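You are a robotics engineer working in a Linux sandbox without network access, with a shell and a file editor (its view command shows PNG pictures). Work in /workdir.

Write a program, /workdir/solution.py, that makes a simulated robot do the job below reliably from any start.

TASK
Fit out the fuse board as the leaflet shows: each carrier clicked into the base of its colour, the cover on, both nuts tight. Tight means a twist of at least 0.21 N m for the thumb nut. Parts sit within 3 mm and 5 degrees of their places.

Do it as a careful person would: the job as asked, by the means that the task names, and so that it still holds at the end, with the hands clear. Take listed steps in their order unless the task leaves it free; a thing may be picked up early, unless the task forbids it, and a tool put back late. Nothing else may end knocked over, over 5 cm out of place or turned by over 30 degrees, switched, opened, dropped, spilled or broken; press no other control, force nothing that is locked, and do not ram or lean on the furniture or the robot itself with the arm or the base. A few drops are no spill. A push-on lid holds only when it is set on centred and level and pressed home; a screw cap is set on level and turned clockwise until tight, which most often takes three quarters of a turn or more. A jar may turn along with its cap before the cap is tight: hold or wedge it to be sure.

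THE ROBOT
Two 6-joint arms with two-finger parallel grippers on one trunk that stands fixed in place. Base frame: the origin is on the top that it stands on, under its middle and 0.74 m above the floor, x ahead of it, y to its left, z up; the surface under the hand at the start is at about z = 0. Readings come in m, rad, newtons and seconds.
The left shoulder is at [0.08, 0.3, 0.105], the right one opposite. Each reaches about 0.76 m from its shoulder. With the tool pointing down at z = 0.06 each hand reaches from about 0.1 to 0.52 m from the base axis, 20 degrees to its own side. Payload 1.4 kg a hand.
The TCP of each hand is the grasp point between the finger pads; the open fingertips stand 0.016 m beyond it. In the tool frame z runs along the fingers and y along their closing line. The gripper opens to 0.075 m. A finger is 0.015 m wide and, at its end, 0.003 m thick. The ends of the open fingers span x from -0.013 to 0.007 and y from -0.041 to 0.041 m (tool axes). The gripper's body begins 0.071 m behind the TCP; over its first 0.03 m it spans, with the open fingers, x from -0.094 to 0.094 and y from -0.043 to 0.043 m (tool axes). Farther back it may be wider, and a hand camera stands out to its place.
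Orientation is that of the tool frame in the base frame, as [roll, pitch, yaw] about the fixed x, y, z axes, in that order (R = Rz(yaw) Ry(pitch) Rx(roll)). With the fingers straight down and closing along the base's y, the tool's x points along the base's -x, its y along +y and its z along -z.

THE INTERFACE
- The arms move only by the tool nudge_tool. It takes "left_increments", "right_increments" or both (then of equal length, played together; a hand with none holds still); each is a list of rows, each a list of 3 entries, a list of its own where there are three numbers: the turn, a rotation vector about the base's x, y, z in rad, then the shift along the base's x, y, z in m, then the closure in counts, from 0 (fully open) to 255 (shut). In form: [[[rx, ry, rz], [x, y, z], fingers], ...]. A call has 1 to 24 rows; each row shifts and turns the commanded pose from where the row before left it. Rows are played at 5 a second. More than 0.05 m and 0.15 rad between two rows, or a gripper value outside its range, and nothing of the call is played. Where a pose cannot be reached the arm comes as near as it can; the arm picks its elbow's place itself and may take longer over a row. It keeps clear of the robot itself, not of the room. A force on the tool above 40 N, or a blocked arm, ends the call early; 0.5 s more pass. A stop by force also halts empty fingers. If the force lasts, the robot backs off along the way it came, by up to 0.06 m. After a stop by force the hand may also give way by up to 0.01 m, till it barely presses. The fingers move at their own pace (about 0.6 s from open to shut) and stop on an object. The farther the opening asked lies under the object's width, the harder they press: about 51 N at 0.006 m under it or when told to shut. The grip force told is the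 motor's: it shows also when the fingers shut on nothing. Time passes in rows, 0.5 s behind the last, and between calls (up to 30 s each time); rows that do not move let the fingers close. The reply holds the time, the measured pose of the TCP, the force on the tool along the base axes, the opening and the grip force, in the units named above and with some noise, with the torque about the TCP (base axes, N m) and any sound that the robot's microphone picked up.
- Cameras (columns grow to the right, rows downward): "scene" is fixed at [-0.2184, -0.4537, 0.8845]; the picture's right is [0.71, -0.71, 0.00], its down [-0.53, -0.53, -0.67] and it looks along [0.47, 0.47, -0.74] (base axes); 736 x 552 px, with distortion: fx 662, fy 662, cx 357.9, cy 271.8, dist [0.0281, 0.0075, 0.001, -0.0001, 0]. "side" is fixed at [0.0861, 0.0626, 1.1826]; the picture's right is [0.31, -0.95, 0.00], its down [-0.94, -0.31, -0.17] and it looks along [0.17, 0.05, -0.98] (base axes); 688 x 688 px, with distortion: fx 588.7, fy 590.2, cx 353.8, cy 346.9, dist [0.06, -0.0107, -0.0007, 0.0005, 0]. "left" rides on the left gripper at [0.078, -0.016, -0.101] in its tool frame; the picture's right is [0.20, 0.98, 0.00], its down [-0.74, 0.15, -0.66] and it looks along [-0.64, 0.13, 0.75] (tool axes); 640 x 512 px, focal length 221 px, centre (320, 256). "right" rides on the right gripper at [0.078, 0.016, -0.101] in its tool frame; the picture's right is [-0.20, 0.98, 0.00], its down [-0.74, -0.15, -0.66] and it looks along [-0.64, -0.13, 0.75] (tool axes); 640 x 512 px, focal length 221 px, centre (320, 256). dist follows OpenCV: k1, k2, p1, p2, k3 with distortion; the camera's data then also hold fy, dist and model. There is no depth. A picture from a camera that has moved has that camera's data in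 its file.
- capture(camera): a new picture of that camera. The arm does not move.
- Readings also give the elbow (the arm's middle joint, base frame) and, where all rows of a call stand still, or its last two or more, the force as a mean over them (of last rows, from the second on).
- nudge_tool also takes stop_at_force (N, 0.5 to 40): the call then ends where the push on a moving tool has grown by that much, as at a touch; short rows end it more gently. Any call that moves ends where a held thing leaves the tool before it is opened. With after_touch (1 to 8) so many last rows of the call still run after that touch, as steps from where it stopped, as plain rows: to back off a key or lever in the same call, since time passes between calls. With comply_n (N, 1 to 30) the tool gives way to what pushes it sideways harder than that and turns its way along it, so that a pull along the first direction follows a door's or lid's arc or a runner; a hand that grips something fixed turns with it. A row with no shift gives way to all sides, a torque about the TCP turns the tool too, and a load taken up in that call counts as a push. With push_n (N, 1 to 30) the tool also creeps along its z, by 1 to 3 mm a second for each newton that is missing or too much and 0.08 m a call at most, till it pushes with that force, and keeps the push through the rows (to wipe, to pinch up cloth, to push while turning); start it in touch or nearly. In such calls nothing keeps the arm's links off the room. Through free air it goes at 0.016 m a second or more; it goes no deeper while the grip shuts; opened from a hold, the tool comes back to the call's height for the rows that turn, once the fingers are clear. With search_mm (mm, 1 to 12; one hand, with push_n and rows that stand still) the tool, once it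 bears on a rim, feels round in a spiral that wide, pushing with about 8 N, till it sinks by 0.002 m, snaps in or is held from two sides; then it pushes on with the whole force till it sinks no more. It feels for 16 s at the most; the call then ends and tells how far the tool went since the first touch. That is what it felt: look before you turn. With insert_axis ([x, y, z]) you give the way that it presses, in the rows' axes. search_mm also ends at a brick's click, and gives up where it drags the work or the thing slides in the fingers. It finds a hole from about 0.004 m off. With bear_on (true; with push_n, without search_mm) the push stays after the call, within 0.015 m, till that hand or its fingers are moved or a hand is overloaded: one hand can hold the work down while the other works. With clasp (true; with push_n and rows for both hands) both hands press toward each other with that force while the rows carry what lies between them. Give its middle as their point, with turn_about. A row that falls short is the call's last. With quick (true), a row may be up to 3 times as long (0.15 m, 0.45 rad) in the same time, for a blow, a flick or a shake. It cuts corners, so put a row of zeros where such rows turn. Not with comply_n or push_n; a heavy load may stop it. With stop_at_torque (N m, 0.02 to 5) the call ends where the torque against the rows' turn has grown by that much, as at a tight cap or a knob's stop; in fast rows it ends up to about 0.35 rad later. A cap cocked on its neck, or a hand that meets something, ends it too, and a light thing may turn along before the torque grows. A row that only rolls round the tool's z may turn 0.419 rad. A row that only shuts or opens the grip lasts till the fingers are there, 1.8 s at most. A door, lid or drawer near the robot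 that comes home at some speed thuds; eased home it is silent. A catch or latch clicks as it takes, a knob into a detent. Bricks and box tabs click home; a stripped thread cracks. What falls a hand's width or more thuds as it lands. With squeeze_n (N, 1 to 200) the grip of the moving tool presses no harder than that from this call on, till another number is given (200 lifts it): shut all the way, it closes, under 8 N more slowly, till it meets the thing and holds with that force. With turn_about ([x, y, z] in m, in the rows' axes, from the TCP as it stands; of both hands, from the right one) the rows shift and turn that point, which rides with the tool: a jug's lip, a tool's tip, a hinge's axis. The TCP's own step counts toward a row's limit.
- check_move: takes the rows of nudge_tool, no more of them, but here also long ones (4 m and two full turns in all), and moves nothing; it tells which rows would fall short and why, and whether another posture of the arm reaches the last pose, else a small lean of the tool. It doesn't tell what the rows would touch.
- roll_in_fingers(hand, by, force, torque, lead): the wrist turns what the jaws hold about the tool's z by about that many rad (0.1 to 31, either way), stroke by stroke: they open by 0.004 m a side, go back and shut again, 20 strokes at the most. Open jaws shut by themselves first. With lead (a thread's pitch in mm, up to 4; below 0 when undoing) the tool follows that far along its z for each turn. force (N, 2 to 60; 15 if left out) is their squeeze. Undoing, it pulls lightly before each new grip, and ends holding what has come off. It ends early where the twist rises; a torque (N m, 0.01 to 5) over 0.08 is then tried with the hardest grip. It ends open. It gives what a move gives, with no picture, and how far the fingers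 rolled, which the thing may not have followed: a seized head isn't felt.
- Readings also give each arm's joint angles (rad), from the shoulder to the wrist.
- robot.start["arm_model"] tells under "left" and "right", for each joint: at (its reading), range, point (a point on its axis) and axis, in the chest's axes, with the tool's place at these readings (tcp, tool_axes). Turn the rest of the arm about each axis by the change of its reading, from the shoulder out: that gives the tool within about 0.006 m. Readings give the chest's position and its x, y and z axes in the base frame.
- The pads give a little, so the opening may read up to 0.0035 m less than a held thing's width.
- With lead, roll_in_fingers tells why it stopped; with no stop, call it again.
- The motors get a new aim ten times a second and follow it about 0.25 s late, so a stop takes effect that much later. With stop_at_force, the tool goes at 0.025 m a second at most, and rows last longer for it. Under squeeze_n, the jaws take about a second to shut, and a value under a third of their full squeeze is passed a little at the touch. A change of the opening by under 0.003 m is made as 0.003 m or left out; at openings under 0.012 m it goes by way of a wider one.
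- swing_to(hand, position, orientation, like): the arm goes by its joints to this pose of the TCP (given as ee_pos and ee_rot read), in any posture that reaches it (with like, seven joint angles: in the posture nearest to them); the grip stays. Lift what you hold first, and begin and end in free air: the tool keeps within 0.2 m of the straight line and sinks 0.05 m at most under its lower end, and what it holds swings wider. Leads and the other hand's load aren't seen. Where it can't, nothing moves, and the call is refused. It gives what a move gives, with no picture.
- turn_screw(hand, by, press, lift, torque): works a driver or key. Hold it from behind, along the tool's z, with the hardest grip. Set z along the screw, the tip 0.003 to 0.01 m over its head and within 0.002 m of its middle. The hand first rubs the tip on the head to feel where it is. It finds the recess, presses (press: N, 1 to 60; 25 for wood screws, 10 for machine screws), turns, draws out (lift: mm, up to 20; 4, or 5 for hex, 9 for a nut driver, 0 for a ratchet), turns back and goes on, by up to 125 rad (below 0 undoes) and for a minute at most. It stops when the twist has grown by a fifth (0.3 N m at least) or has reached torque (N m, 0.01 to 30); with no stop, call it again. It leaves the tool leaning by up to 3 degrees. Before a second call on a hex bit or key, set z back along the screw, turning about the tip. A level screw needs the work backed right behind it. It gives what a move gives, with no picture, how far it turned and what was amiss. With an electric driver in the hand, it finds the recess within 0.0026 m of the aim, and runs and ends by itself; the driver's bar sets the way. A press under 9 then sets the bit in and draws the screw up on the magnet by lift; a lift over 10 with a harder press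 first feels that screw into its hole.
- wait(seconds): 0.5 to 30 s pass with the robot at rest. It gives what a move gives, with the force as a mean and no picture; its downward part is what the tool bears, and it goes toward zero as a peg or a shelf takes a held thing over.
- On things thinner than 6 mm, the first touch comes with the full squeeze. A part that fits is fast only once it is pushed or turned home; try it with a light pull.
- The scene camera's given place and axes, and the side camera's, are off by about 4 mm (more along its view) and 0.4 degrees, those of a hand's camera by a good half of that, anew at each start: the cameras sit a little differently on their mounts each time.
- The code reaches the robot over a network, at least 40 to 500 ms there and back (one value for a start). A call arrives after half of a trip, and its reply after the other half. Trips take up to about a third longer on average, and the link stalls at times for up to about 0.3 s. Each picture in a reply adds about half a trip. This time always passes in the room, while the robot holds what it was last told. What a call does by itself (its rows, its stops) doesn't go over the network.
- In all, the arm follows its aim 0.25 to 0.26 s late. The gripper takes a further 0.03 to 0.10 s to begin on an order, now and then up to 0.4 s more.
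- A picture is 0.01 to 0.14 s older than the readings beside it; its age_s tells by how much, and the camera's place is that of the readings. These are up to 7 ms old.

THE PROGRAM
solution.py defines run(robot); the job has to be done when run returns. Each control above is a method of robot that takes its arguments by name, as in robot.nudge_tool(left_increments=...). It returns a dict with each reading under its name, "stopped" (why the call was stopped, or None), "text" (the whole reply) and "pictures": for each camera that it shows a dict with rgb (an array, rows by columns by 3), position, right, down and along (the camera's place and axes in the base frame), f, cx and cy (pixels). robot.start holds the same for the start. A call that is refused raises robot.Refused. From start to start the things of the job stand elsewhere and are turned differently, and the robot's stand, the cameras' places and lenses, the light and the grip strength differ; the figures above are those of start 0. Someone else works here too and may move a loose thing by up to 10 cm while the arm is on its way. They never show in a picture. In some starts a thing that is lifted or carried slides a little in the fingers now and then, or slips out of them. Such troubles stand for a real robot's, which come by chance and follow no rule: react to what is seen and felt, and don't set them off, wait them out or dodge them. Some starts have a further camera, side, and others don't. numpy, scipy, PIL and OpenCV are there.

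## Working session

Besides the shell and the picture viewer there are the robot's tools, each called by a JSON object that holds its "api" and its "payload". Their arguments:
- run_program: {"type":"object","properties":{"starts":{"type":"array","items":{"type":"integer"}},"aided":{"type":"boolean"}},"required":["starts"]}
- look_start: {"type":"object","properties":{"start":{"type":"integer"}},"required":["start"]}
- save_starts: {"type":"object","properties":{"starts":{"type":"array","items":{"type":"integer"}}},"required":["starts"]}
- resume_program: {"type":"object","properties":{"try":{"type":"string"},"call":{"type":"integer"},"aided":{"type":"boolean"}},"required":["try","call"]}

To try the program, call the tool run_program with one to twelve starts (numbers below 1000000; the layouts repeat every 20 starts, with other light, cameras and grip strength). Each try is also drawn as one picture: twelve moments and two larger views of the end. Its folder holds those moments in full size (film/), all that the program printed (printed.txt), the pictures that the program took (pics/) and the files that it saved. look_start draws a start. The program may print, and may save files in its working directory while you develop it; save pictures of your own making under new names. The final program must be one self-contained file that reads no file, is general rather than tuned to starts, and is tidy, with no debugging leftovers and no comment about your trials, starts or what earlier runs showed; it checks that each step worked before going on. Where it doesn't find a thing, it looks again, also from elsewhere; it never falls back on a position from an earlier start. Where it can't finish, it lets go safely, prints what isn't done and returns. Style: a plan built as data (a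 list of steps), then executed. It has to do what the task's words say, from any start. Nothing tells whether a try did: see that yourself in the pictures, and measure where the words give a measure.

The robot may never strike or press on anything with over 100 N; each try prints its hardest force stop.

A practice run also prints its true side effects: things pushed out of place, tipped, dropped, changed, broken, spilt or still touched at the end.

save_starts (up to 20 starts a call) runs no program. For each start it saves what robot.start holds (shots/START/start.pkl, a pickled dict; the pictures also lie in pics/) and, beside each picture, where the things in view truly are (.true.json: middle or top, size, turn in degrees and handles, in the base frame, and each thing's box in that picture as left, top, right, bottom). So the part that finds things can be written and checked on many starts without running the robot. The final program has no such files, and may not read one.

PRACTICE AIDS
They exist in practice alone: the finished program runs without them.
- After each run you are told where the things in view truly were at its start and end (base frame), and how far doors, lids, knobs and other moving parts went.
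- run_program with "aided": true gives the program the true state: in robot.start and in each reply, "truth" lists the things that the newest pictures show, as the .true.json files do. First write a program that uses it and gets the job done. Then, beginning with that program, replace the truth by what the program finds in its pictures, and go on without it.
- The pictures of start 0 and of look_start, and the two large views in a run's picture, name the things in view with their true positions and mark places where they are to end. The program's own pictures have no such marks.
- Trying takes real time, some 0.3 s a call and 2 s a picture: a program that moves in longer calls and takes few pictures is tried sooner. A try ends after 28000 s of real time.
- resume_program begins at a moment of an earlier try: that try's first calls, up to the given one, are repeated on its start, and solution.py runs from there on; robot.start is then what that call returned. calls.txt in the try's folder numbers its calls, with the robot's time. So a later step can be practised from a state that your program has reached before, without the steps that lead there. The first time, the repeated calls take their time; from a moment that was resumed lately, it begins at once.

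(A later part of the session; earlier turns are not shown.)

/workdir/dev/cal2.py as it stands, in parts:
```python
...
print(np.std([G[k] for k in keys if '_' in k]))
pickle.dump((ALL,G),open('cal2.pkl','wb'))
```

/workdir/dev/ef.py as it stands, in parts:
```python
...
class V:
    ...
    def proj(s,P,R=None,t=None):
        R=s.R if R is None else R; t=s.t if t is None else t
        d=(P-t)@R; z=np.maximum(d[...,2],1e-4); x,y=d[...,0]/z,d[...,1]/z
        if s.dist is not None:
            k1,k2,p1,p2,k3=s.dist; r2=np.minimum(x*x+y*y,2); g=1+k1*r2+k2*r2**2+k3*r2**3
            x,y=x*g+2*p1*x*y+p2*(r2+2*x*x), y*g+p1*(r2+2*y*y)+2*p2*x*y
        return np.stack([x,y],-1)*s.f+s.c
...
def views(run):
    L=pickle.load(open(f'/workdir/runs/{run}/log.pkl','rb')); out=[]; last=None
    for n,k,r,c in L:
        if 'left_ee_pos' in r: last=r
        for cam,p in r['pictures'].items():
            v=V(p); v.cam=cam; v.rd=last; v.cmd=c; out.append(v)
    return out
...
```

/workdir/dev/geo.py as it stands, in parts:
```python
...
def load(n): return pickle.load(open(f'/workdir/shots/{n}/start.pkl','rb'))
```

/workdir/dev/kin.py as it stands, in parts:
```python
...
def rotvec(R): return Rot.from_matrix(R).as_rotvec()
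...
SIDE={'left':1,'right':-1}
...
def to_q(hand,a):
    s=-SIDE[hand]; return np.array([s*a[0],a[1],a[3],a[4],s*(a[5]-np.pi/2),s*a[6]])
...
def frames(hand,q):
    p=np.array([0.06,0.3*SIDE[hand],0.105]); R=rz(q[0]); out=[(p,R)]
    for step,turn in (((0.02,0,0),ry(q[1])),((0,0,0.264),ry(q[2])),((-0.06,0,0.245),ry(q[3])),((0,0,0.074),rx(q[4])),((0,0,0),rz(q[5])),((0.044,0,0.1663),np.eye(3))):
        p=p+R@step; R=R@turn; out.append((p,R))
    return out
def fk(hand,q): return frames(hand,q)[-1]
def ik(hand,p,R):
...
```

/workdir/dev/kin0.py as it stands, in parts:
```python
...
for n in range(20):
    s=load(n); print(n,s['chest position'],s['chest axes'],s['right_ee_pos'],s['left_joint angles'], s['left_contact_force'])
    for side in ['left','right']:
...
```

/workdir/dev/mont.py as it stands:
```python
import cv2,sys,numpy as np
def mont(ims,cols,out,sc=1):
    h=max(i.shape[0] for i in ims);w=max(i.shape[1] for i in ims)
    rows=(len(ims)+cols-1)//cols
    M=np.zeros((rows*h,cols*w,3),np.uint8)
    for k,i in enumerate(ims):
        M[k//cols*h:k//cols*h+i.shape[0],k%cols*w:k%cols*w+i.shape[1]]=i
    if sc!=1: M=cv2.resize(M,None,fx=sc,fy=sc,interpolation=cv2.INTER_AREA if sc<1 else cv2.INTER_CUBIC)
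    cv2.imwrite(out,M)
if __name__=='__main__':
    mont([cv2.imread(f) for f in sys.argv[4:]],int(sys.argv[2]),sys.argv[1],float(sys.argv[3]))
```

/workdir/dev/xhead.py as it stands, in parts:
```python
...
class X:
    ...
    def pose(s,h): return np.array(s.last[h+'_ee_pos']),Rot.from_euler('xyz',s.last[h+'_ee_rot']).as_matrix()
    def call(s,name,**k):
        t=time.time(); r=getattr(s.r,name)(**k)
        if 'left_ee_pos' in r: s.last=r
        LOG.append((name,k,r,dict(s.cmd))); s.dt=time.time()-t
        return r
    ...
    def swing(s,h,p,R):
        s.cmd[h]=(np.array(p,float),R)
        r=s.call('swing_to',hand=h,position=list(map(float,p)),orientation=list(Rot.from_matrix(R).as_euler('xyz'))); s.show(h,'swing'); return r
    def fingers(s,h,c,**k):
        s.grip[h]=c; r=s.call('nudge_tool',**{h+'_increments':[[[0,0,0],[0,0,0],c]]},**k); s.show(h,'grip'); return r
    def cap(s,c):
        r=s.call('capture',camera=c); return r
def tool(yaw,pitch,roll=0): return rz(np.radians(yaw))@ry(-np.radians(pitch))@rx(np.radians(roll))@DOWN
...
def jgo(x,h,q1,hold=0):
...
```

```bash
cd /workdir/dev; cat > cal3.py <<'E'
from ef import *
ALL,G=pickle.load(open('cal2.pkl','rb'))
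def grav(h,q):
    F=frames(h,q); ax=[F[0][1][:,2],F[1][1][:,1],F[2][1][:,1],F[3][1][:,1],F[4][1][:,0],F[5][1][:,2]]
    ms=[(1,1.4,(0,0,0.132)),(2,0.95,(-0.055,0,0.12)),(3,0.45,(-0.03,0,0.055)),(4,0.35,(0,0,0.0)),(5,0.8,(0.005,0,0.075))]
    tau=np.zeros(6)
    for l,m,c in ms:
        p=F[l][0]+F[l][1]@c
        for j in range(l+1): tau[j]+=ax[j]@np.cross(p-F[j][0],(0,0,-9.81*m))
    return tau
D={}
for n,(vs,masks) in ALL.items():
  for h in SIDE:
    rows=[]; prev=None
    for v in [v for v in vs if v.cam==h]:
        p=np.array(v.rd[h+'_ee_pos']); R=Rot.from_euler('xyz',v.rd[h+'_ee_rot']).as_matrix(); q=to_q(h,v.rd[h+'_joint angles'])
        qc=ik(h,*v.cmd[h]); d=np.zeros(6) if prev is None else q-prev; prev=q
        if v.q[0]<150 or v.q[2]<0.7: continue
        Rm=R.T@v.R0; tm=R.T@(v.t0-p)
        rows.append((v,q,qc,d,Rm,tm))
    Rm=Rot.from_matrix([r[4] for r in rows]).mean().as_matrix(); tm=np.mean([r[5] for r in rows],0)
    out=[]
    for v,q,qc,d,_,_ in rows:
        Rt=v.R@Rm.T; pt=v.t-Rt@tm; qt=ik(h,pt,Rt)
        if qt is None: continue
        p,R=fk(h,q); out.append(np.r_[q,qt-q,grav(h,q),d,q-qc,pt-p,rotvec(Rt@R.T)])
    o=np.array(out); D[n,h]=(o,rows,Rm,tm)
    print(n,h,len(o),'mount',tm,'\n  dq med',np.degrees(np.median(o[:,6:12],0)).round(2),'sd',np.degrees(o[:,6:12].std(0)).round(2),'\n  dp',(o[:,30:33].mean(0)*1e3).round(1),(o[:,30:33].std(0)*1e3).round(1),'track sd',np.degrees(o[:,24:30].std(0)).round(2),np.degrees(o[:,24:30].mean(0)).round(2))
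pickle.dump(D,open('cal3.pkl','wb'))
def plot(xs,ys,title,W=300,H=220,yr=None):
    im=np.full((H,W,3),255,np.uint8); cols=[(255,0,0),(0,150,0),(0,0,255),(200,0,200),(0,160,200),(0,0,0)]
    X=np.concatenate(xs); x0,x1=X.min()-1e-6,X.max()+1e-6
    for k in np.arange(-yr,yr+.1,1): cv2.line(im,(0,int(H/2-k/yr*H/2)),(W,int(H/2-k/yr*H/2)),(220,220,220))
    cv2.line(im,(int(-x0/(x1-x0)*W),0),(int(-x0/(x1-x0)*W),H),(180,180,180))
    for x,y,c in zip(xs,ys,cols):
        for a,b in zip(x,y): cv2.circle(im,(int((a-x0)/(x1-x0)*W),int(H/2-b/yr*H/2)),2,c,-1)
    cv2.putText(im,'%s [%.1f,%.1f]'%(title,x0,x1),(3,12),0,.4,(0,0,0)); cv2.rectangle(im,(0,0),(W-1,H-1),(0,0,0)); return im
from mont import mont
O=[d[0] for d in D.values()]; ims=[]
for a,nm in((12,'tau'),(18,'move'),(0,'q')):
    for j in range(6): ims.append(plot([o[:,a+j] for o in O],[np.degrees(o[:,6+j]) for o in O],f'dq{j+1} vs {nm}',yr=4))
for j in range(6): ims.append(plot([o[:,18+j] for o in O],[np.degrees(o[:,24+j]) for o in O],f'track{j+1} vs move',yr=2))
mont(ims,6,'c.png')
E
python3 cal3.py
```

```text
0 left 41 mount [ 0.0783 -0.0159 -0.0999] 
  dq med [-1.27 -0.37  0.22 -0.71 -2.23 -0.03] sd [0.36 0.34 0.33 0.4  0.42 0.3 ] 
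  dp [ 0.4 -1.9  1.4] [1.2 1.9 1.6] track sd [0.32 0.66 0.7  0.66 0.62 0.43] [ 0.04 -0.07  0.18 -0.2  -0.07 -0.01]
0 right 43 mount [ 0.0792  0.0169 -0.1006] 
  dq med [ 1.23 -0.78  0.78 -2.03  1.77  1.23] sd [0.83 0.99 1.09 0.79 0.54 0.74] 
  dp [1.8 5.9 1.6] [1.9 4.6 2.8] track sd [0.28 0.74 0.72 0.67 0.51 0.46] [-0.01 -0.02  0.08 -0.06  0.   -0.08]
4 left 43 mount [ 0.0783 -0.0165 -0.1   ] 
  dq med [-1.82 -1.28  0.91 -1.33 -3.37 -3.8 ] sd [0.83 1.   1.28 1.11 0.76 0.85] 
  dp [-1.6 -2.7  2.9] [2.6 3.3 2.6] track sd [0.3  0.59 0.6  0.64 0.46 0.44] [-0.01  0.03  0.13 -0.11 -0.08  0.1 ]
4 right 41 mount [ 0.0774  0.0159 -0.0998] 
  dq med [ 1.08  0.25 -0.58 -0.39  1.77 -0.9 ] sd [0.43 0.84 1.1  0.72 0.28 0.43] 
  dp [1.9 3.  1.3] [1.4 2.9 2.4] track sd [0.3  0.74 0.69 0.51 0.53 0.4 ] [-0.01  0.01  0.12 -0.15  0.09 -0.09]
16 left 42 mount [ 0.0781 -0.0163 -0.1   ] 
  dq med [-0.55 -1.01  0.09  0.9  -0.98 -0.98] sd [0.66 0.59 1.07 0.82 0.42 0.62] 
  dp [-4.9  1.8  3.6] [1.7 2.7 2. ] track sd [0.35 0.81 0.86 0.75 0.56 0.5 ] [-0.08 -0.04  0.16 -0.04 -0.05 -0.18]
16 right 43 mount [ 0.0779  0.0167 -0.0999] 
  dq med [-0.77 -0.51  0.66  0.39 -1.98 -1.  ] sd [0.46 0.35 0.62 0.47 0.57 0.36] 
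  dp [-3.2 -0.8 -1.2] [1.8 3.1 3.2] track sd [0.36 0.75 0.76 0.69 0.61 0.48] [ 0.04  0.11  0.22 -0.07 -0.08  0.08]
```

View /workdir/dev/c.png

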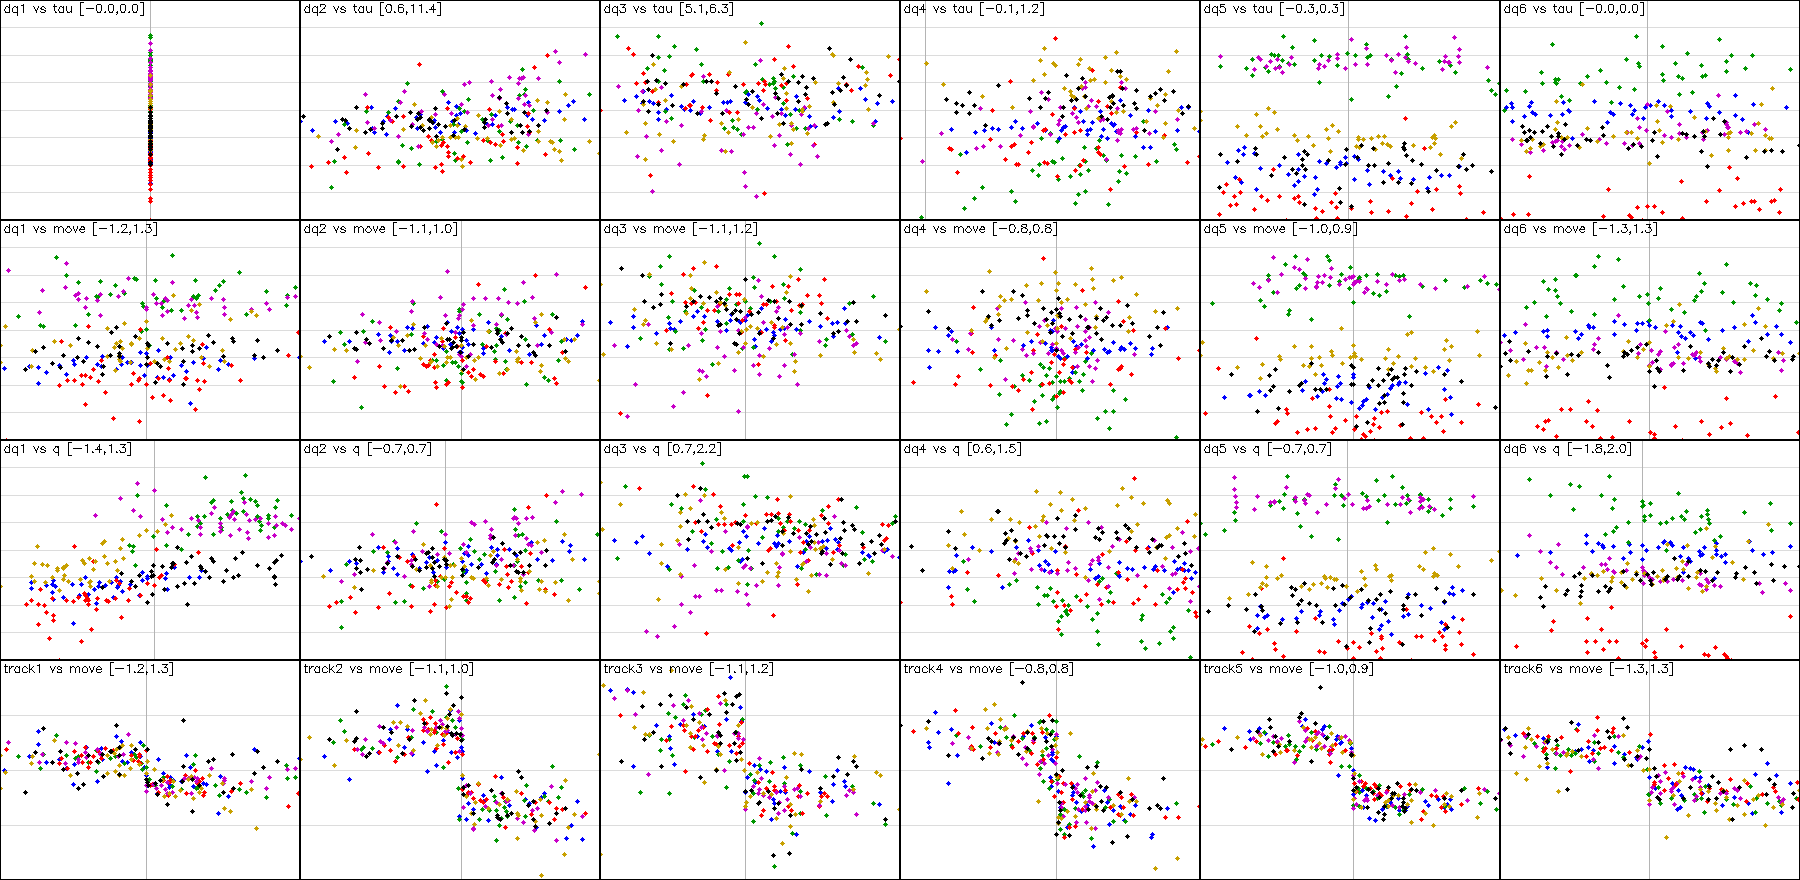

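```bash
cd /workdir/dev; cat > cal4.py <<'E'
from ef import *
D=pickle.load(open('cal3.pkl','rb'))
def jac(h,q):
    F=frames(h,q); ax=[F[0][1][:,2],F[1][1][:,1],F[2][1][:,1],F[3][1][:,1],F[4][1][:,0],F[5][1][:,2]]
    return np.array([np.r_[np.cross(a,F[6][0]-F[j][0]),a] for j,a in enumerate(ax)]).T,F[6][1]
W=np.r_[[1e3]*3,[57.3*3]*3]
def feats(h,o,which):
    J,R=jac(h,o[:6]); Z=np.zeros((3,3)); out=[]
    if 'T' in which: out.append(np.block([[R,Z],[Z,R]]))
    if 'J' in which: out.append(J)
    if 'B' in which: out.append(np.eye(6))
    if 'G' in which: out.append((J*o[12:18])[:,1:5])
    if 'L' in which: out.append(J*np.sign(o[18:24]))
    if 'S' in which: out.append(J*np.sin(o[:6])); out.append(J*np.cos(o[:6]))
    if 'Q' in which: out.append(J*o[:6])
    return np.hstack(out)
for which in ('T','J','B','TJ','TJG','TJL','TJQ','TJGL','TJS','TJGS'):
    res=[]
    for (n,h),(O,rows,Rm,tm) in D.items():
        A=np.array([feats(h,o,which)*W[:,None] for o in O]); y=O[:,30:36]*W; w=np.ones(len(O))
        for it in range(5):
            AA=(A*w[:,None,None]).reshape(-1,A.shape[2]); x=np.linalg.solve(AA.T@AA+np.eye(A.shape[2])/0.03**2*0.3,AA.T@(y*w[:,None]).ravel()); r=y-A@x
            e=np.linalg.norm(r,axis=1); w=1/np.sqrt(1+(e/np.median(e)/1.5)**4)
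        res.append(1.48*np.median(np.abs(r),0)/[1,1,1,3,3,3])
        if which in('TJ','TJG'): print('   ',n,h,(x[:3]*1e3).round(1),np.degrees(x[3:]).round(2))
    print(which,np.mean(res,0).round(2))
E
python3 cal4.py
```

```text
T [1.95 2.7  2.37 1.   1.03 0.43]
J [1.98 2.77 1.77 0.33 0.48 0.23]
B [1.56 3.31 2.42 0.78 0.66 0.29]
    0 left [-1.9 -0.5 -1.5] [-0.36 -0.41  0.16 -0.98 -0.04  0.2  -0.49 -1.86  0.15]
    0 right [-3.4 -0.  -1.7] [ 0.63 -0.59  0.49  0.97 -0.43  0.98 -2.11  0.83  0.49]
    4 left [-0.3 -1.7 -5.7] [-0.26 -0.19 -1.82 -1.63 -0.84  1.61 -2.4  -2.96 -1.82]
    4 right [-3.  -0.2 -1.2] [ 0.04  0.01 -0.53  0.96 -0.05  0.3  -0.92  1.61 -0.53]
    16 left [ 2.7 -1.6 -8.2] [ 0.03 -0.32 -0.36 -0.36  0.31  0.11 -0.14 -0.81 -0.36]
    16 right [ 2.5 -0.9 -2.2] [ 0.42 -0.07 -0.58 -0.94  0.12  0.32  0.14 -2.41 -0.59]
TJ [1.39 1.41 1.55 0.34 0.36 0.25]
    0 left [-1.9 -0.3 -0.5] [-0.3  -0.38  0.14 -0.99 -0.55 -0.69 -0.42 -1.88  0.14  0.05  0.15  0.07  0.37]
    0 right [-4.2 -0.4 -1.3] [ 0.47 -0.38  0.59  1.16 -2.16  1.75 -2.57  1.08  0.59  0.18 -0.04  0.27 -0.02]
    4 left [-0.7 -1.3 -4.3] [-0.31 -0.14 -1.81 -1.62 -2.33  1.65 -2.32 -2.91 -1.82  0.18  0.01  0.07  0.51]
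    4 right [-3.3 -0.3  0.1] [-0.04  0.09 -0.48  1.02 -1.02 -1.05 -0.87  1.71 -0.49  0.1   0.24  0.11  0.3 ]
    16 left [ 2.6 -1.5 -7.1] [ 0.13 -0.26 -0.39 -0.41 -0.3  -2.5  -0.02 -0.92 -0.39  0.06  0.46 -0.06 -0.13]
    16 right [ 2.4 -0.8 -1. ] [ 0.36 -0.03 -0.56 -0.92 -0.48 -0.6   0.13 -2.35 -0.56  0.07  0.15  0.31  0.25]
TJG [1.21 1.52 1.1  0.34 0.3  0.24]
TJL [1.3  1.24 1.48 0.35 0.36 0.2 ]
TJQ [1.18 1.37 1.23 0.35 0.29 0.27]
TJGL [1.1  1.33 0.96 0.34 0.29 0.18]
TJS [1.13 1.17 1.21 0.32 0.3  0.23]
TJGS [1.01 1.16 1.05 0.3  0.31 0.24]
```

```bash
cd /workdir
cat > dev/e3.py <<'E'
def body(x):
    h='right'; rng=np.random.default_rng(0)
    def qe(qt): return np.degrees(to_q(h,x.last[h+'_joint angles'])-qt).round(2)
    def pe(p): return ((x.pose(h)[0]-p)*1e3).round(1)
    def rows(qs):
        P=[x.cmd[h]]+[fk(h,q) for q in qs]; x.cmd[h]=P[-1]
        return x.call('nudge_tool',**{h+'_increments':[[list(rotvec(b[1]@a[1].T)),list(b[0]-a[0]),0] for a,b in zip(P,P[1:])]})
    x.swing(h,(0.4,-0.1,0.14),tool(0,20))
    for k in range(3):
        p=np.array([0.42,-0.05,0.13])+rng.uniform(-.03,.03,3); R=tool(rng.uniform(-10,10),25); qt=ik(h,p,R); jgo(x,h,qt); print('arrive',qe(qt),pe(p))
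        for i in range(2): x.call('wait',seconds=1); print(' wait',qe(qt),pe(p))
        qc=qt.copy()
        for i in range(6):
            qc=qc-np.radians(qe(qt)); rows([qc]); print(' corr',qe(qt),pe(p),'cmd',np.degrees(qc-qt).round(2))
    for amp in ([1.5,1.25,1.05,.9,.75,.6,.45,.3],[2,1.7,1.5,1.3,1.15,1,.85,.7,.55,.4]):
      for rep in (1,2):
       for k in range(3):
        p=np.array([0.42,-0.05,0.13])+rng.uniform(-.03,.03,3); R=tool(rng.uniform(-10,10),25); qt=ik(h,p,R); jgo(x,h,qt)
        lag=np.radians([.5,1,-1,.9,.8,.7])
        rows([qt+lag*a*(-1)**i for i,a in enumerate(amp) for _ in range(rep)]+[qt]); print('dither',amp[0],rep,qe(qt),pe(p))
    x.swing(h,(0.25,-0.2,0.25),tool(0,85)); x.cap(h)
    x.swing('left',(0.2,0.0,0.24),tool(-80,70)); x.cap('left')
    for c in (255,180,90):
        x.fingers(h,c); x.cap(h)
    x.swing('left',(0.25,0.2,0.25),tool(0,85))
    for c in (0,255,180,90):
        x.fingers('left',c); x.cap('left')
E
cat dev/kin.py dev/xhead.py dev/e3.py > solution.py
```

```text
(no output)
```

{"api": "run_program", "payload": {"starts": [4]}}

```text
start 4: the program ran to its end; ended at 111 s after 71 calls; force stops 0; side effects: none; picture: runs/004_start4/film.png
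truly, at the start (base frame, m): fuse base middle [0.455, 0.275, 0.012], turned -155.0 degrees; fuse base middle [0.234, 0.202, 0.012], turned -106.0 degrees; fuse base middle [0.211, 0.109, 0.012], turned 165.0 degrees; fuse base middle [0.148, 0.01, 0.012], turned 119.0 degrees; fuse base middle [0.333, 0.362, 0.012], turned -107.0 degrees; fuse base middle [0.227, 0.324, 0.012], turned 159.0 degrees; fuse cover middle [0.132, 0.473, 0.032], turned 8.0 degrees; fuse carrier middle [0.381, -0.377, 0.011], turned -89.0 degrees; fuse carrier middle [0.178, -0.264, 0.011], turned 157.0 degrees; fuse carrier middle [0.449, -0.18, 0.011], turned -72.0 degrees; fuse carrier middle [0.208, -0.399, 0.011], turned 127.0 degrees; fuse carrier middle [0.243, 0.029, 0.011], turned 132.0 degrees; fuse carrier middle [0.175, -0.156, 0.011], turned 110.0 degrees; thumb nut middle [0.215, -0.096, 0.008], turned 108.0 degrees; thumb nut middle [0.282, -0.426, 0.008], turned 174.0 degrees; carrier holder middle [0.325, -0.235, 0.01], turned -90.0 degrees
truly, at the end (base frame, m): fuse base middle [0.455, 0.275, 0.012], turned -155.0 degrees; fuse base middle [0.234, 0.202, 0.012], turned -106.0 degrees; fuse base middle [0.211, 0.109, 0.012], turned 165.0 degrees; fuse base middle [0.148, 0.01, 0.012], turned 119.0 degrees; fuse base middle [0.333, 0.362, 0.012], turned -107.0 degrees; fuse base middle [0.227, 0.324, 0.012], turned 159.0 degrees; fuse cover middle [0.132, 0.473, 0.032], turned 8.0 degrees; fuse carrier middle [0.381, -0.377, 0.011], turned -89.0 degrees; fuse carrier middle [0.178, -0.264, 0.011], turned 157.0 degrees; fuse carrier middle [0.449, -0.18, 0.011], turned -72.0 degrees; fuse carrier middle [0.208, -0.399, 0.011], turned 127.0 degrees; fuse carrier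 middle [0.243, 0.029, 0.011], turned 132.0 degrees; fuse carrier middle [0.175, -0.156, 0.011], turned 110.0 degrees; thumb nut middle [0.215, -0.096, 0.008], turned 108.0 degrees; thumb nut middle [0.282, -0.426, 0.008], turned 174.0 degrees; carrier holder middle [0.325, -0.235, 0.01], turned -90.0 degrees
-0.8 -6. ] cmd [ 0.05 -0.16  0.56 -0.3  -0.31 -0.16]
 corr [ 0.06  0.24  0.63 -0.26  0.04 -0.05] [-0.8 -0.4 -4.6] cmd [ 0.05 -0.4  -0.36  0.13 -0.29  0.  ]
dither 1.5 1 [ 0.02  0.19  0.2  -0.03  0.11 -0.07] [ 0.2 -0.6 -2.9]
dither 1.5 1 [ 0.02 -0.03  0.21 -0.04 -0.06 -0.16] [-0.7 -0.3 -0.8]
dither 1.5 1 [ 0.04  0.27  0.27 -0.16  0.07 -0.07] [-0.4  0.2 -2.8]
dither 1.5 2 [ 0.07 -0.11  0.54 -0.4  -0.03  0.01] [-0.4  0.6 -1.5]
dither 1.5 2 [ 0.05 -0.09  0.79 -0.22  0.26  0.05] [-1.1 -1.1 -2.9]
dither 1.5 2 [ 0.03 -0.06  0.44 -0.43  0.07 -0.03] [-0.4  0.1 -1.6]
dither 2 1 [ 0.1   0.07  0.51 -0.38  0.13 -0.13] [-0.4 -0.2 -2.9]
dither 2 1 [ 0.1   0.11 -0.06 -0.06  0.15 -0.13] [ 0.2  0.2 -0.2]
dither 2 1 [ 0.01  0.16  0.18 -0.04  0.07 -0.06] [-0.4 -0.4 -2.3]
dither 2 2 [ 0.06  0.18  0.4  -0.18  0.16  0.18] [-0.1 -0.3 -3.3]
dither 2 2 [-0.04  0.15 -0.06  0.11  0.01 -0.05] [-0.2 -0.  -0.8]
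dither 2 2 [ 0.01  0.18 -0.14  0.06  0.04  0.16] [ 0.1  0.2 -0.5]
swing right t 94.2 p [ 0.2502 -0.1992  0.2516] err mm [0.2 0.8 1.6] deg [-0.   0.3  0.3] F [0.6, 0.5, 3.3] T [-0.01, 0.03, 0.05] w 0.0752 0.0 None [] 2.1s
swing left t 96.3 p [ 0.2008 -0.0007  0.2417] err mm [ 0.8 -0.7  1.7] deg [0.1 0.7 0.2] F [2.9, -1.6, 2.0] T [0.05, 0.05, 0.02] w 0.0752 0.1 None [] 1.5s
grip right t 98.3 p [ 0.2503 -0.1998  0.2504] err mm [0.3 0.2 0.4] deg [0.2 0.1 0.1] F [-0.4, -0.1, -0.3] T [0.01, 0.0, 0.03] w 0.0 45.4 None [] 1.0s
grip right t 100.0 p [ 0.2503 -0.1997  0.2504] err mm [0.3 0.3 0.4] deg [0.2 0.1 0.2] F [0.3, 0.7, -0.1] T [0.0, 0.0, 0.02] w 0.022 0.0 None [] 1.1s
grip right t 101.7 p [ 0.2503 -0.1997  0.2504] err mm [0.3 0.3 0.4] deg [0.2 0.1 0.2] F [-0.3, -0.8, -0.3] T [-0.03, -0.02, 0.02] w 0.0488 0.1 None [] 0.8s
swing left t 103.8 p [0.2513 0.1973 0.2556] err mm [ 1.3 -2.7  5.6] deg [-0.8 -0.4 -0.1] F [1.9, -1.4, 0.7] T [-0.04, 0.03, -0.04] w 0.0752 0.0 None [] 1.4s
grip left t 104.8 p [0.2505 0.1984 0.2536] err mm [ 0.5 -1.6  3.6] deg [-0.3 -0.2 -0.2] F [1.1, -1.6, 0.8] T [-0.01, -0.03, -0.06] w 0.0752 0.1 None [] 0.9s
grip left t 106.7 p [0.2503 0.1992 0.2533] err mm [ 0.3 -0.8  3.3] deg [-0.3  0.  -0. ] F [0.1, 1.0, 1.9] T [-0.01, 0.0, -0.01] w 0.0 42.0 None [] 1.2s
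grip left t 108.3 p [0.2501 0.1997 0.2516] err mm [ 0.1 -0.3  1.6] deg [-0.2  0.2  0. ] F [0.1, 0.2, 0.0] T [-0.02, 0.03, -0.01] w 0.022 0.0 None [] 1.4s
grip left t 110.0 p [0.2501 0.1995 0.2507] err mm [ 0.1 -0.5  0.7] deg [ 0.  -0.  -0.1] F [0.2, -1.0, 1.2] T [-0.03, -0.01, 0.01] w 0.0488 0.0 None [] 0.8s
```

```bash
cd /workdir; head -42 runs/004_start4/printed.txt
```

```text
swing right t 1.3 p [ 0.4003 -0.0987  0.1354] err mm [ 0.3  1.3 -4.6] deg [-0.1  0.7  0.5] F [4.4, 3.1, 0.6] T [0.0, 0.08, 0.07] w 0.0752 0.0 None [] 1.5s
arrive [-0.21 -0.89  1.29  0.   -0.53 -0.25] [-4.  -3.7 -0.6]
 wait [-0.21 -0.77  1.29 -0.11 -0.64 -0.36] [-3.7 -3.3 -0.7]
 wait [-0.21 -0.77  1.17 -0.11 -0.64 -0.25] [-3.7 -3.2 -0.7]
 corr [-0.09 -0.09 -0.26 -0.11 -0.07 -0.13] [ 1.7 -0.1  2.2] cmd [ 0.21  0.77 -1.17  0.11  0.64  0.25]
 corr [ 0.08 -0.09 -0.26 -0.11  0.27  0.16] [1.1 0.9 2.1] cmd [ 0.3   0.86 -0.91  0.22  0.71  0.38]
 corr [ 0.08  0.14 -0.26  0.    0.16  0.16] [0.8 0.6 0.9] cmd [ 0.22  0.95 -0.65  0.33  0.44  0.22]
 corr [ 0.08  0.03 -0.26  0.    0.16  0.16] [0.7 0.6 1. ] cmd [ 0.14  0.81 -0.39  0.33  0.28  0.06]
 corr [ 0.08  0.14 -0.26  0.    0.16  0.16] [0.7 0.5 0.7] cmd [ 0.06  0.78 -0.13  0.33  0.12 -0.1 ]
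 corr [-0.09  0.03  0.48 -0.11 -0.07 -0.13] [-0.7 -1.8 -2.7] cmd [-0.02  0.64  0.13  0.33 -0.04 -0.26]
arrive [-0.19 -0.82  0.55 -0.21  0.36  0.41] [ 0.8 -2.8  4. ]
 wait [-0.19 -0.71  0.55 -0.21  0.42  0.52] [ 0.7 -2.8  3.7]
 wait [-0.19 -0.71  0.55 -0.21  0.42  0.52] [ 0.6 -2.8  3.6]
 corr [-0.02 -0.31  0.15  0.08  0.25  0.  ] [ 0.  -1.3  1.8] cmd [ 0.19  0.71 -0.55  0.21 -0.42 -0.52]
 corr [-0.02  0.09  0.15  0.08 -0.38 -0.17] [-0.7  0.1 -1. ] cmd [ 0.21  1.02 -0.7   0.13 -0.67 -0.52]
 corr [-0.02  0.09  0.15  0.08 -0.27 -0.17] [-0.4  0.1 -0.8] cmd [ 0.23  0.93 -0.85  0.05 -0.29 -0.35]
 corr [-0.02  0.27 -0.48 -0.55 -0.04 -0.17] [2.6 2.5 0.3] cmd [ 0.25  0.84 -1.   -0.03 -0.02 -0.18]
 corr [ 0.1   0.27 -0.25 -0.21  0.02 -0.05] [ 1.1  1.9 -0.7] cmd [ 0.27  0.57 -0.52  0.52  0.02 -0.01]
 corr [ 0.1   0.38  0.15 -0.15  0.02 -0.05] [ 0.   0.7 -3.2] cmd [ 0.17  0.3  -0.27  0.73  0.    0.04]
arrive [-0.4  -0.56  1.15 -0.95 -0.76 -0.56] [ 0.5 -1.1 -1.5]
 wait [-0.4  -0.56  1.15 -1.06 -0.76 -0.68] [ 0.5 -1.  -1.3]
 wait [-0.34 -0.56  1.15 -1.06 -0.76 -0.68] [ 0.5 -0.9 -1.2]
 corr [-0.   -0.45  0.18  0.14  0.15  0.35] [-0.6 -1.   3.2] cmd [ 0.34  0.56 -1.15  1.06  0.76  0.68]
 corr [ 0.17  0.35 -0.63  0.54  0.38  0.24] [-0.2  0.6  0.2] cmd [ 0.34  1.01 -1.33  0.92  0.61  0.33]
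 corr [ 0.06  0.47 -0.63  0.54  0.27  0.24] [-0.   0.4 -0.1] cmd [ 0.17  0.66 -0.7   0.38  0.23  0.09]
 corr [ 0.06  0.35 -0.63  0.14  0.27  0.01] [1.1 1.  0.3] cmd [ 0.11  0.19 -0.07 -0.16 -0.04 -0.15]
 corr [-0.    0.24  0.92 -0.43 -0.02 -0.16] [-0.6 -0.8 -6. ] cmd [ 0.05 -0.16  0.56 -0.3  -0.31 -0.16]
 corr [ 0.06  0.24  0.63 -0.26  0.04 -0.05] [-0.8 -0.4 -4.6] cmd [ 0.05 -0.4  -0.36  0.13 -0.29  0.  ]
dither 1.5 1 [ 0.02  0.19  0.2  -0.03  0.11 -0.07] [ 0.2 -0.6 -2.9]
dither 1.5 1 [ 0.02 -0.03  0.21 -0.04 -0.06 -0.16] [-0.7 -0.3 -0.8]
dither 1.5 1 [ 0.04  0.27  0.27 -0.16  0.07 -0.07] [-0.4  0.2 -2.8]
dither 1.5 2 [ 0.07 -0.11  0.54 -0.4  -0.03  0.01] [-0.4  0.6 -1.5]
dither 1.5 2 [ 0.05 -0.09  0.79 -0.22  0.26  0.05] [-1.1 -1.1 -2.9]
dither 1.5 2 [ 0.03 -0.06  0.44 -0.43  0.07 -0.03] [-0.4  0.1 -1.6]
dither 2 1 [ 0.1   0.07  0.51 -0.38  0.13 -0.13] [-0.4 -0.2 -2.9]
dither 2 1 [ 0.1   0.11 -0.06 -0.06  0.15 -0.13] [ 0.2  0.2 -0.2]
dither 2 1 [ 0.01  0.16  0.18 -0.04  0.07 -0.06] [-0.4 -0.4 -2.3]
dither 2 2 [ 0.06  0.18  0.4  -0.18  0.16  0.18] [-0.1 -0.3 -3.3]
dither 2 2 [-0.04  0.15 -0.06  0.11  0.01 -0.05] [-0.2 -0.  -0.8]
dither 2 2 [ 0.01  0.18 -0.14  0.06  0.04  0.16] [ 0.1  0.2 -0.5]
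swing right t 94.2 p [ 0.2502 -0.1992  0.2516] err mm [0.2 0.8 1.6] deg [-0.   0.3  0.3] F [0.6, 0.5, 3.3] T [-0.01, 0.03, 0.05] w 0.0752 0.0 None [] 2.1s
swing left t 96.3 p [ 0.2008 -0.0007  0.2417] err mm [ 0.8 -0.7  1.7] deg [0.1 0.7 0.2] F [2.9, -1.6, 2.0] T [0.05, 0.05, 0.02] w 0.0752 0.1 None [] 1.5s
```

```bash
cd /workdir/dev; python3 -c "
from ef import *; from mont import mont
vs=views('004_start4'); print([(v.cam,v.rd[v.cam+'_width']) for v in vs])
ims=[]
for v in (vs[0],vs[2],vs[5],vs[7]):
    i=cv2.resize((255*(v.rgb[190:440,110:540,::-1]/255.)**0.6).astype(np.uint8),None,fx=2,fy=2,interpolation=cv2.INTER_CUBIC)
    for x in range(150,540,50): cv2.putText(i,str(x),((x-110)*2,10),0,.35,(0,0,255)); cv2.line(i,((x-110)*2,0),((x-110)*2,500),(0,0,255))
    for y in range(200,440,50): cv2.putText(i,str(y),(0,(y-190)*2),0,.35,(0,0,255)); cv2.line(i,(0,(y-190)*2),(860,(y-190)*2),(0,0,255))
    ims.append(i)
i=cv2.resize((255*(vs[1].rgb[130:380,110:540,::-1]/255.)**0.6).astype(np.uint8),None,fx=2,fy=2,interpolation=cv2.INTER_CUBIC); ims.append(i)
mont(ims,2,'c.png')"
```

```text
[('right', 0.0752), ('left', 0.0752), ('right', 0.0), ('right', 0.022), ('right', 0.0488), ('left', 0.0752), ('left', 0.0), ('left', 0.022), ('left', 0.0488)]
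```

View /workdir/dev/c.png

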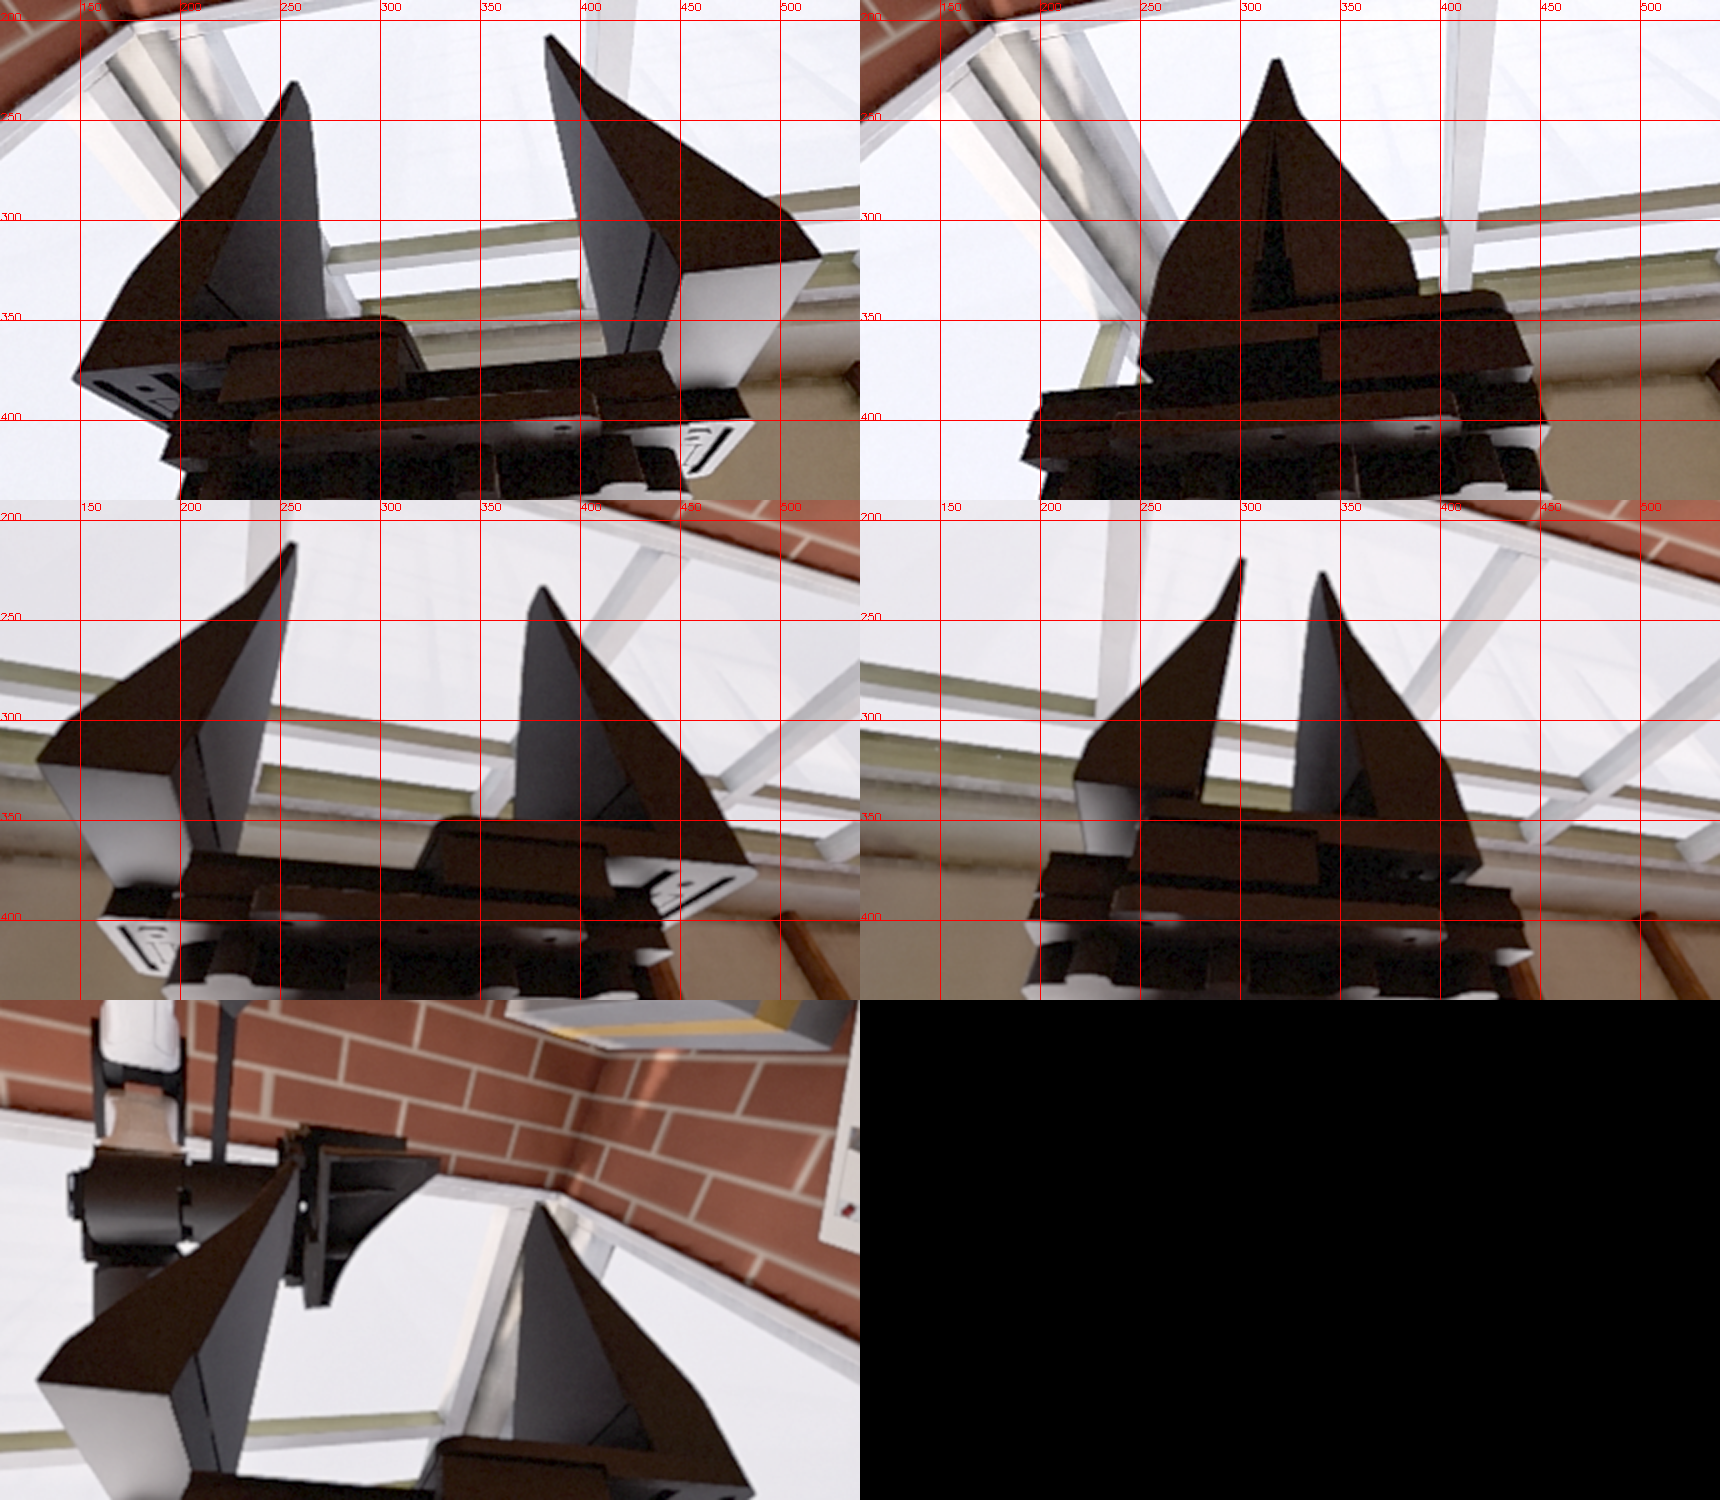

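```bash
cd /workdir/dev; cat > fing.py <<'E'
from ef import *; from mont import mont
vs=views('004_start4')
def intool(v):
    h=v.cam; p=np.array(v.rd[h+'_ee_pos']); R=Rot.from_euler('xyz',v.rd[h+'_ee_rot']).as_matrix(); v.R=R.T@v.R0; v.t=R.T@(v.t0-p)
for i in (0,2,3,4,5,6,7,8): intool(vs[i])
def tri(obs):
    f=lambda x:np.concatenate([vs[i].proj(np.array([x[0],s*(x[1]+vs[i].rd[vs[i].cam+'_width']/2),x[2]]))-uv for i,s,uv in obs])
    r=least_squares(f,[0,0,0.]); print((r.x*1e3).round(1),np.abs(r.fun).max().round(1))
tri([(0,1,(384,208)),(0,-1,(256,231)),(5,-1,(256,211)),(5,1,(381,233)),(2,1,(319,220))])
tri([(0,1,(410,234)),(2,1,(331,248)),(5,-1,(232,237)),(7,-1,(286,246))])
tri([(0,1,(505,298)),(2,1,(384,312)),(5,-1,(143,301)),(7,-1,(224,311))])
tri([(0,1,(520,318)),(5,-1,(128,321)),(7,-1,(217,330))])
tri([(0,1,(436,305)),(5,-1,(208,308)),(0,-1,(212,333)),(5,1,(424,332))])
tri([(0,1,(450,326)),(5,-1,(195,328)),(7,-1,(279,338))])
tri([(0,-1,(146,379)),(5,1,(488,377)),(7,1,(420,372))])
SEC=np.array([[.016,.004,-.006,.003],[0,.005,-.016,.005],[-.025,.006,-.040,.014],[-.05,.008,-.075,.024],[-.062,.008,-.092,.026]])
def finger(s,w):
    return [np.array([[x,s*(w/2+y),z] for z,xf,xb,t in SEC[k:k+2] for x in(xf,xb) for y in(0,t)]) for k in range(len(SEC)-1)]
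ims=[]
for i in (0,3,5,8):
    v=vs[i]; im=cv2.resize((255*(v.rgb[...,::-1]/255.)**0.6).astype(np.uint8),None,fx=2,fy=2)
    for s in(1,-1):
        for P in finger(s,v.rd[v.cam+'_width']): cv2.polylines(im,[cv2.convexHull((v.proj(P)*2+.5).round().astype(np.int32))],True,(0,255,0))
    ims.append(im[380:800,220:1080])
mont(ims,2,'c.png')
E
python3 fing.py
```

```text
[ 7.1  2.1 16.7] 2.1
[  8.5   8.  -13.6] 2.8
[  9.2  25.  -54.8] 3.5
[  9.8  24.5 -62.9] 4.2
[  6.2   5.3 -52.5] 3.0
[ 10.4   4.7 -63.4] 4.1
[  8.6  22.1 -69.8] 2.0
```

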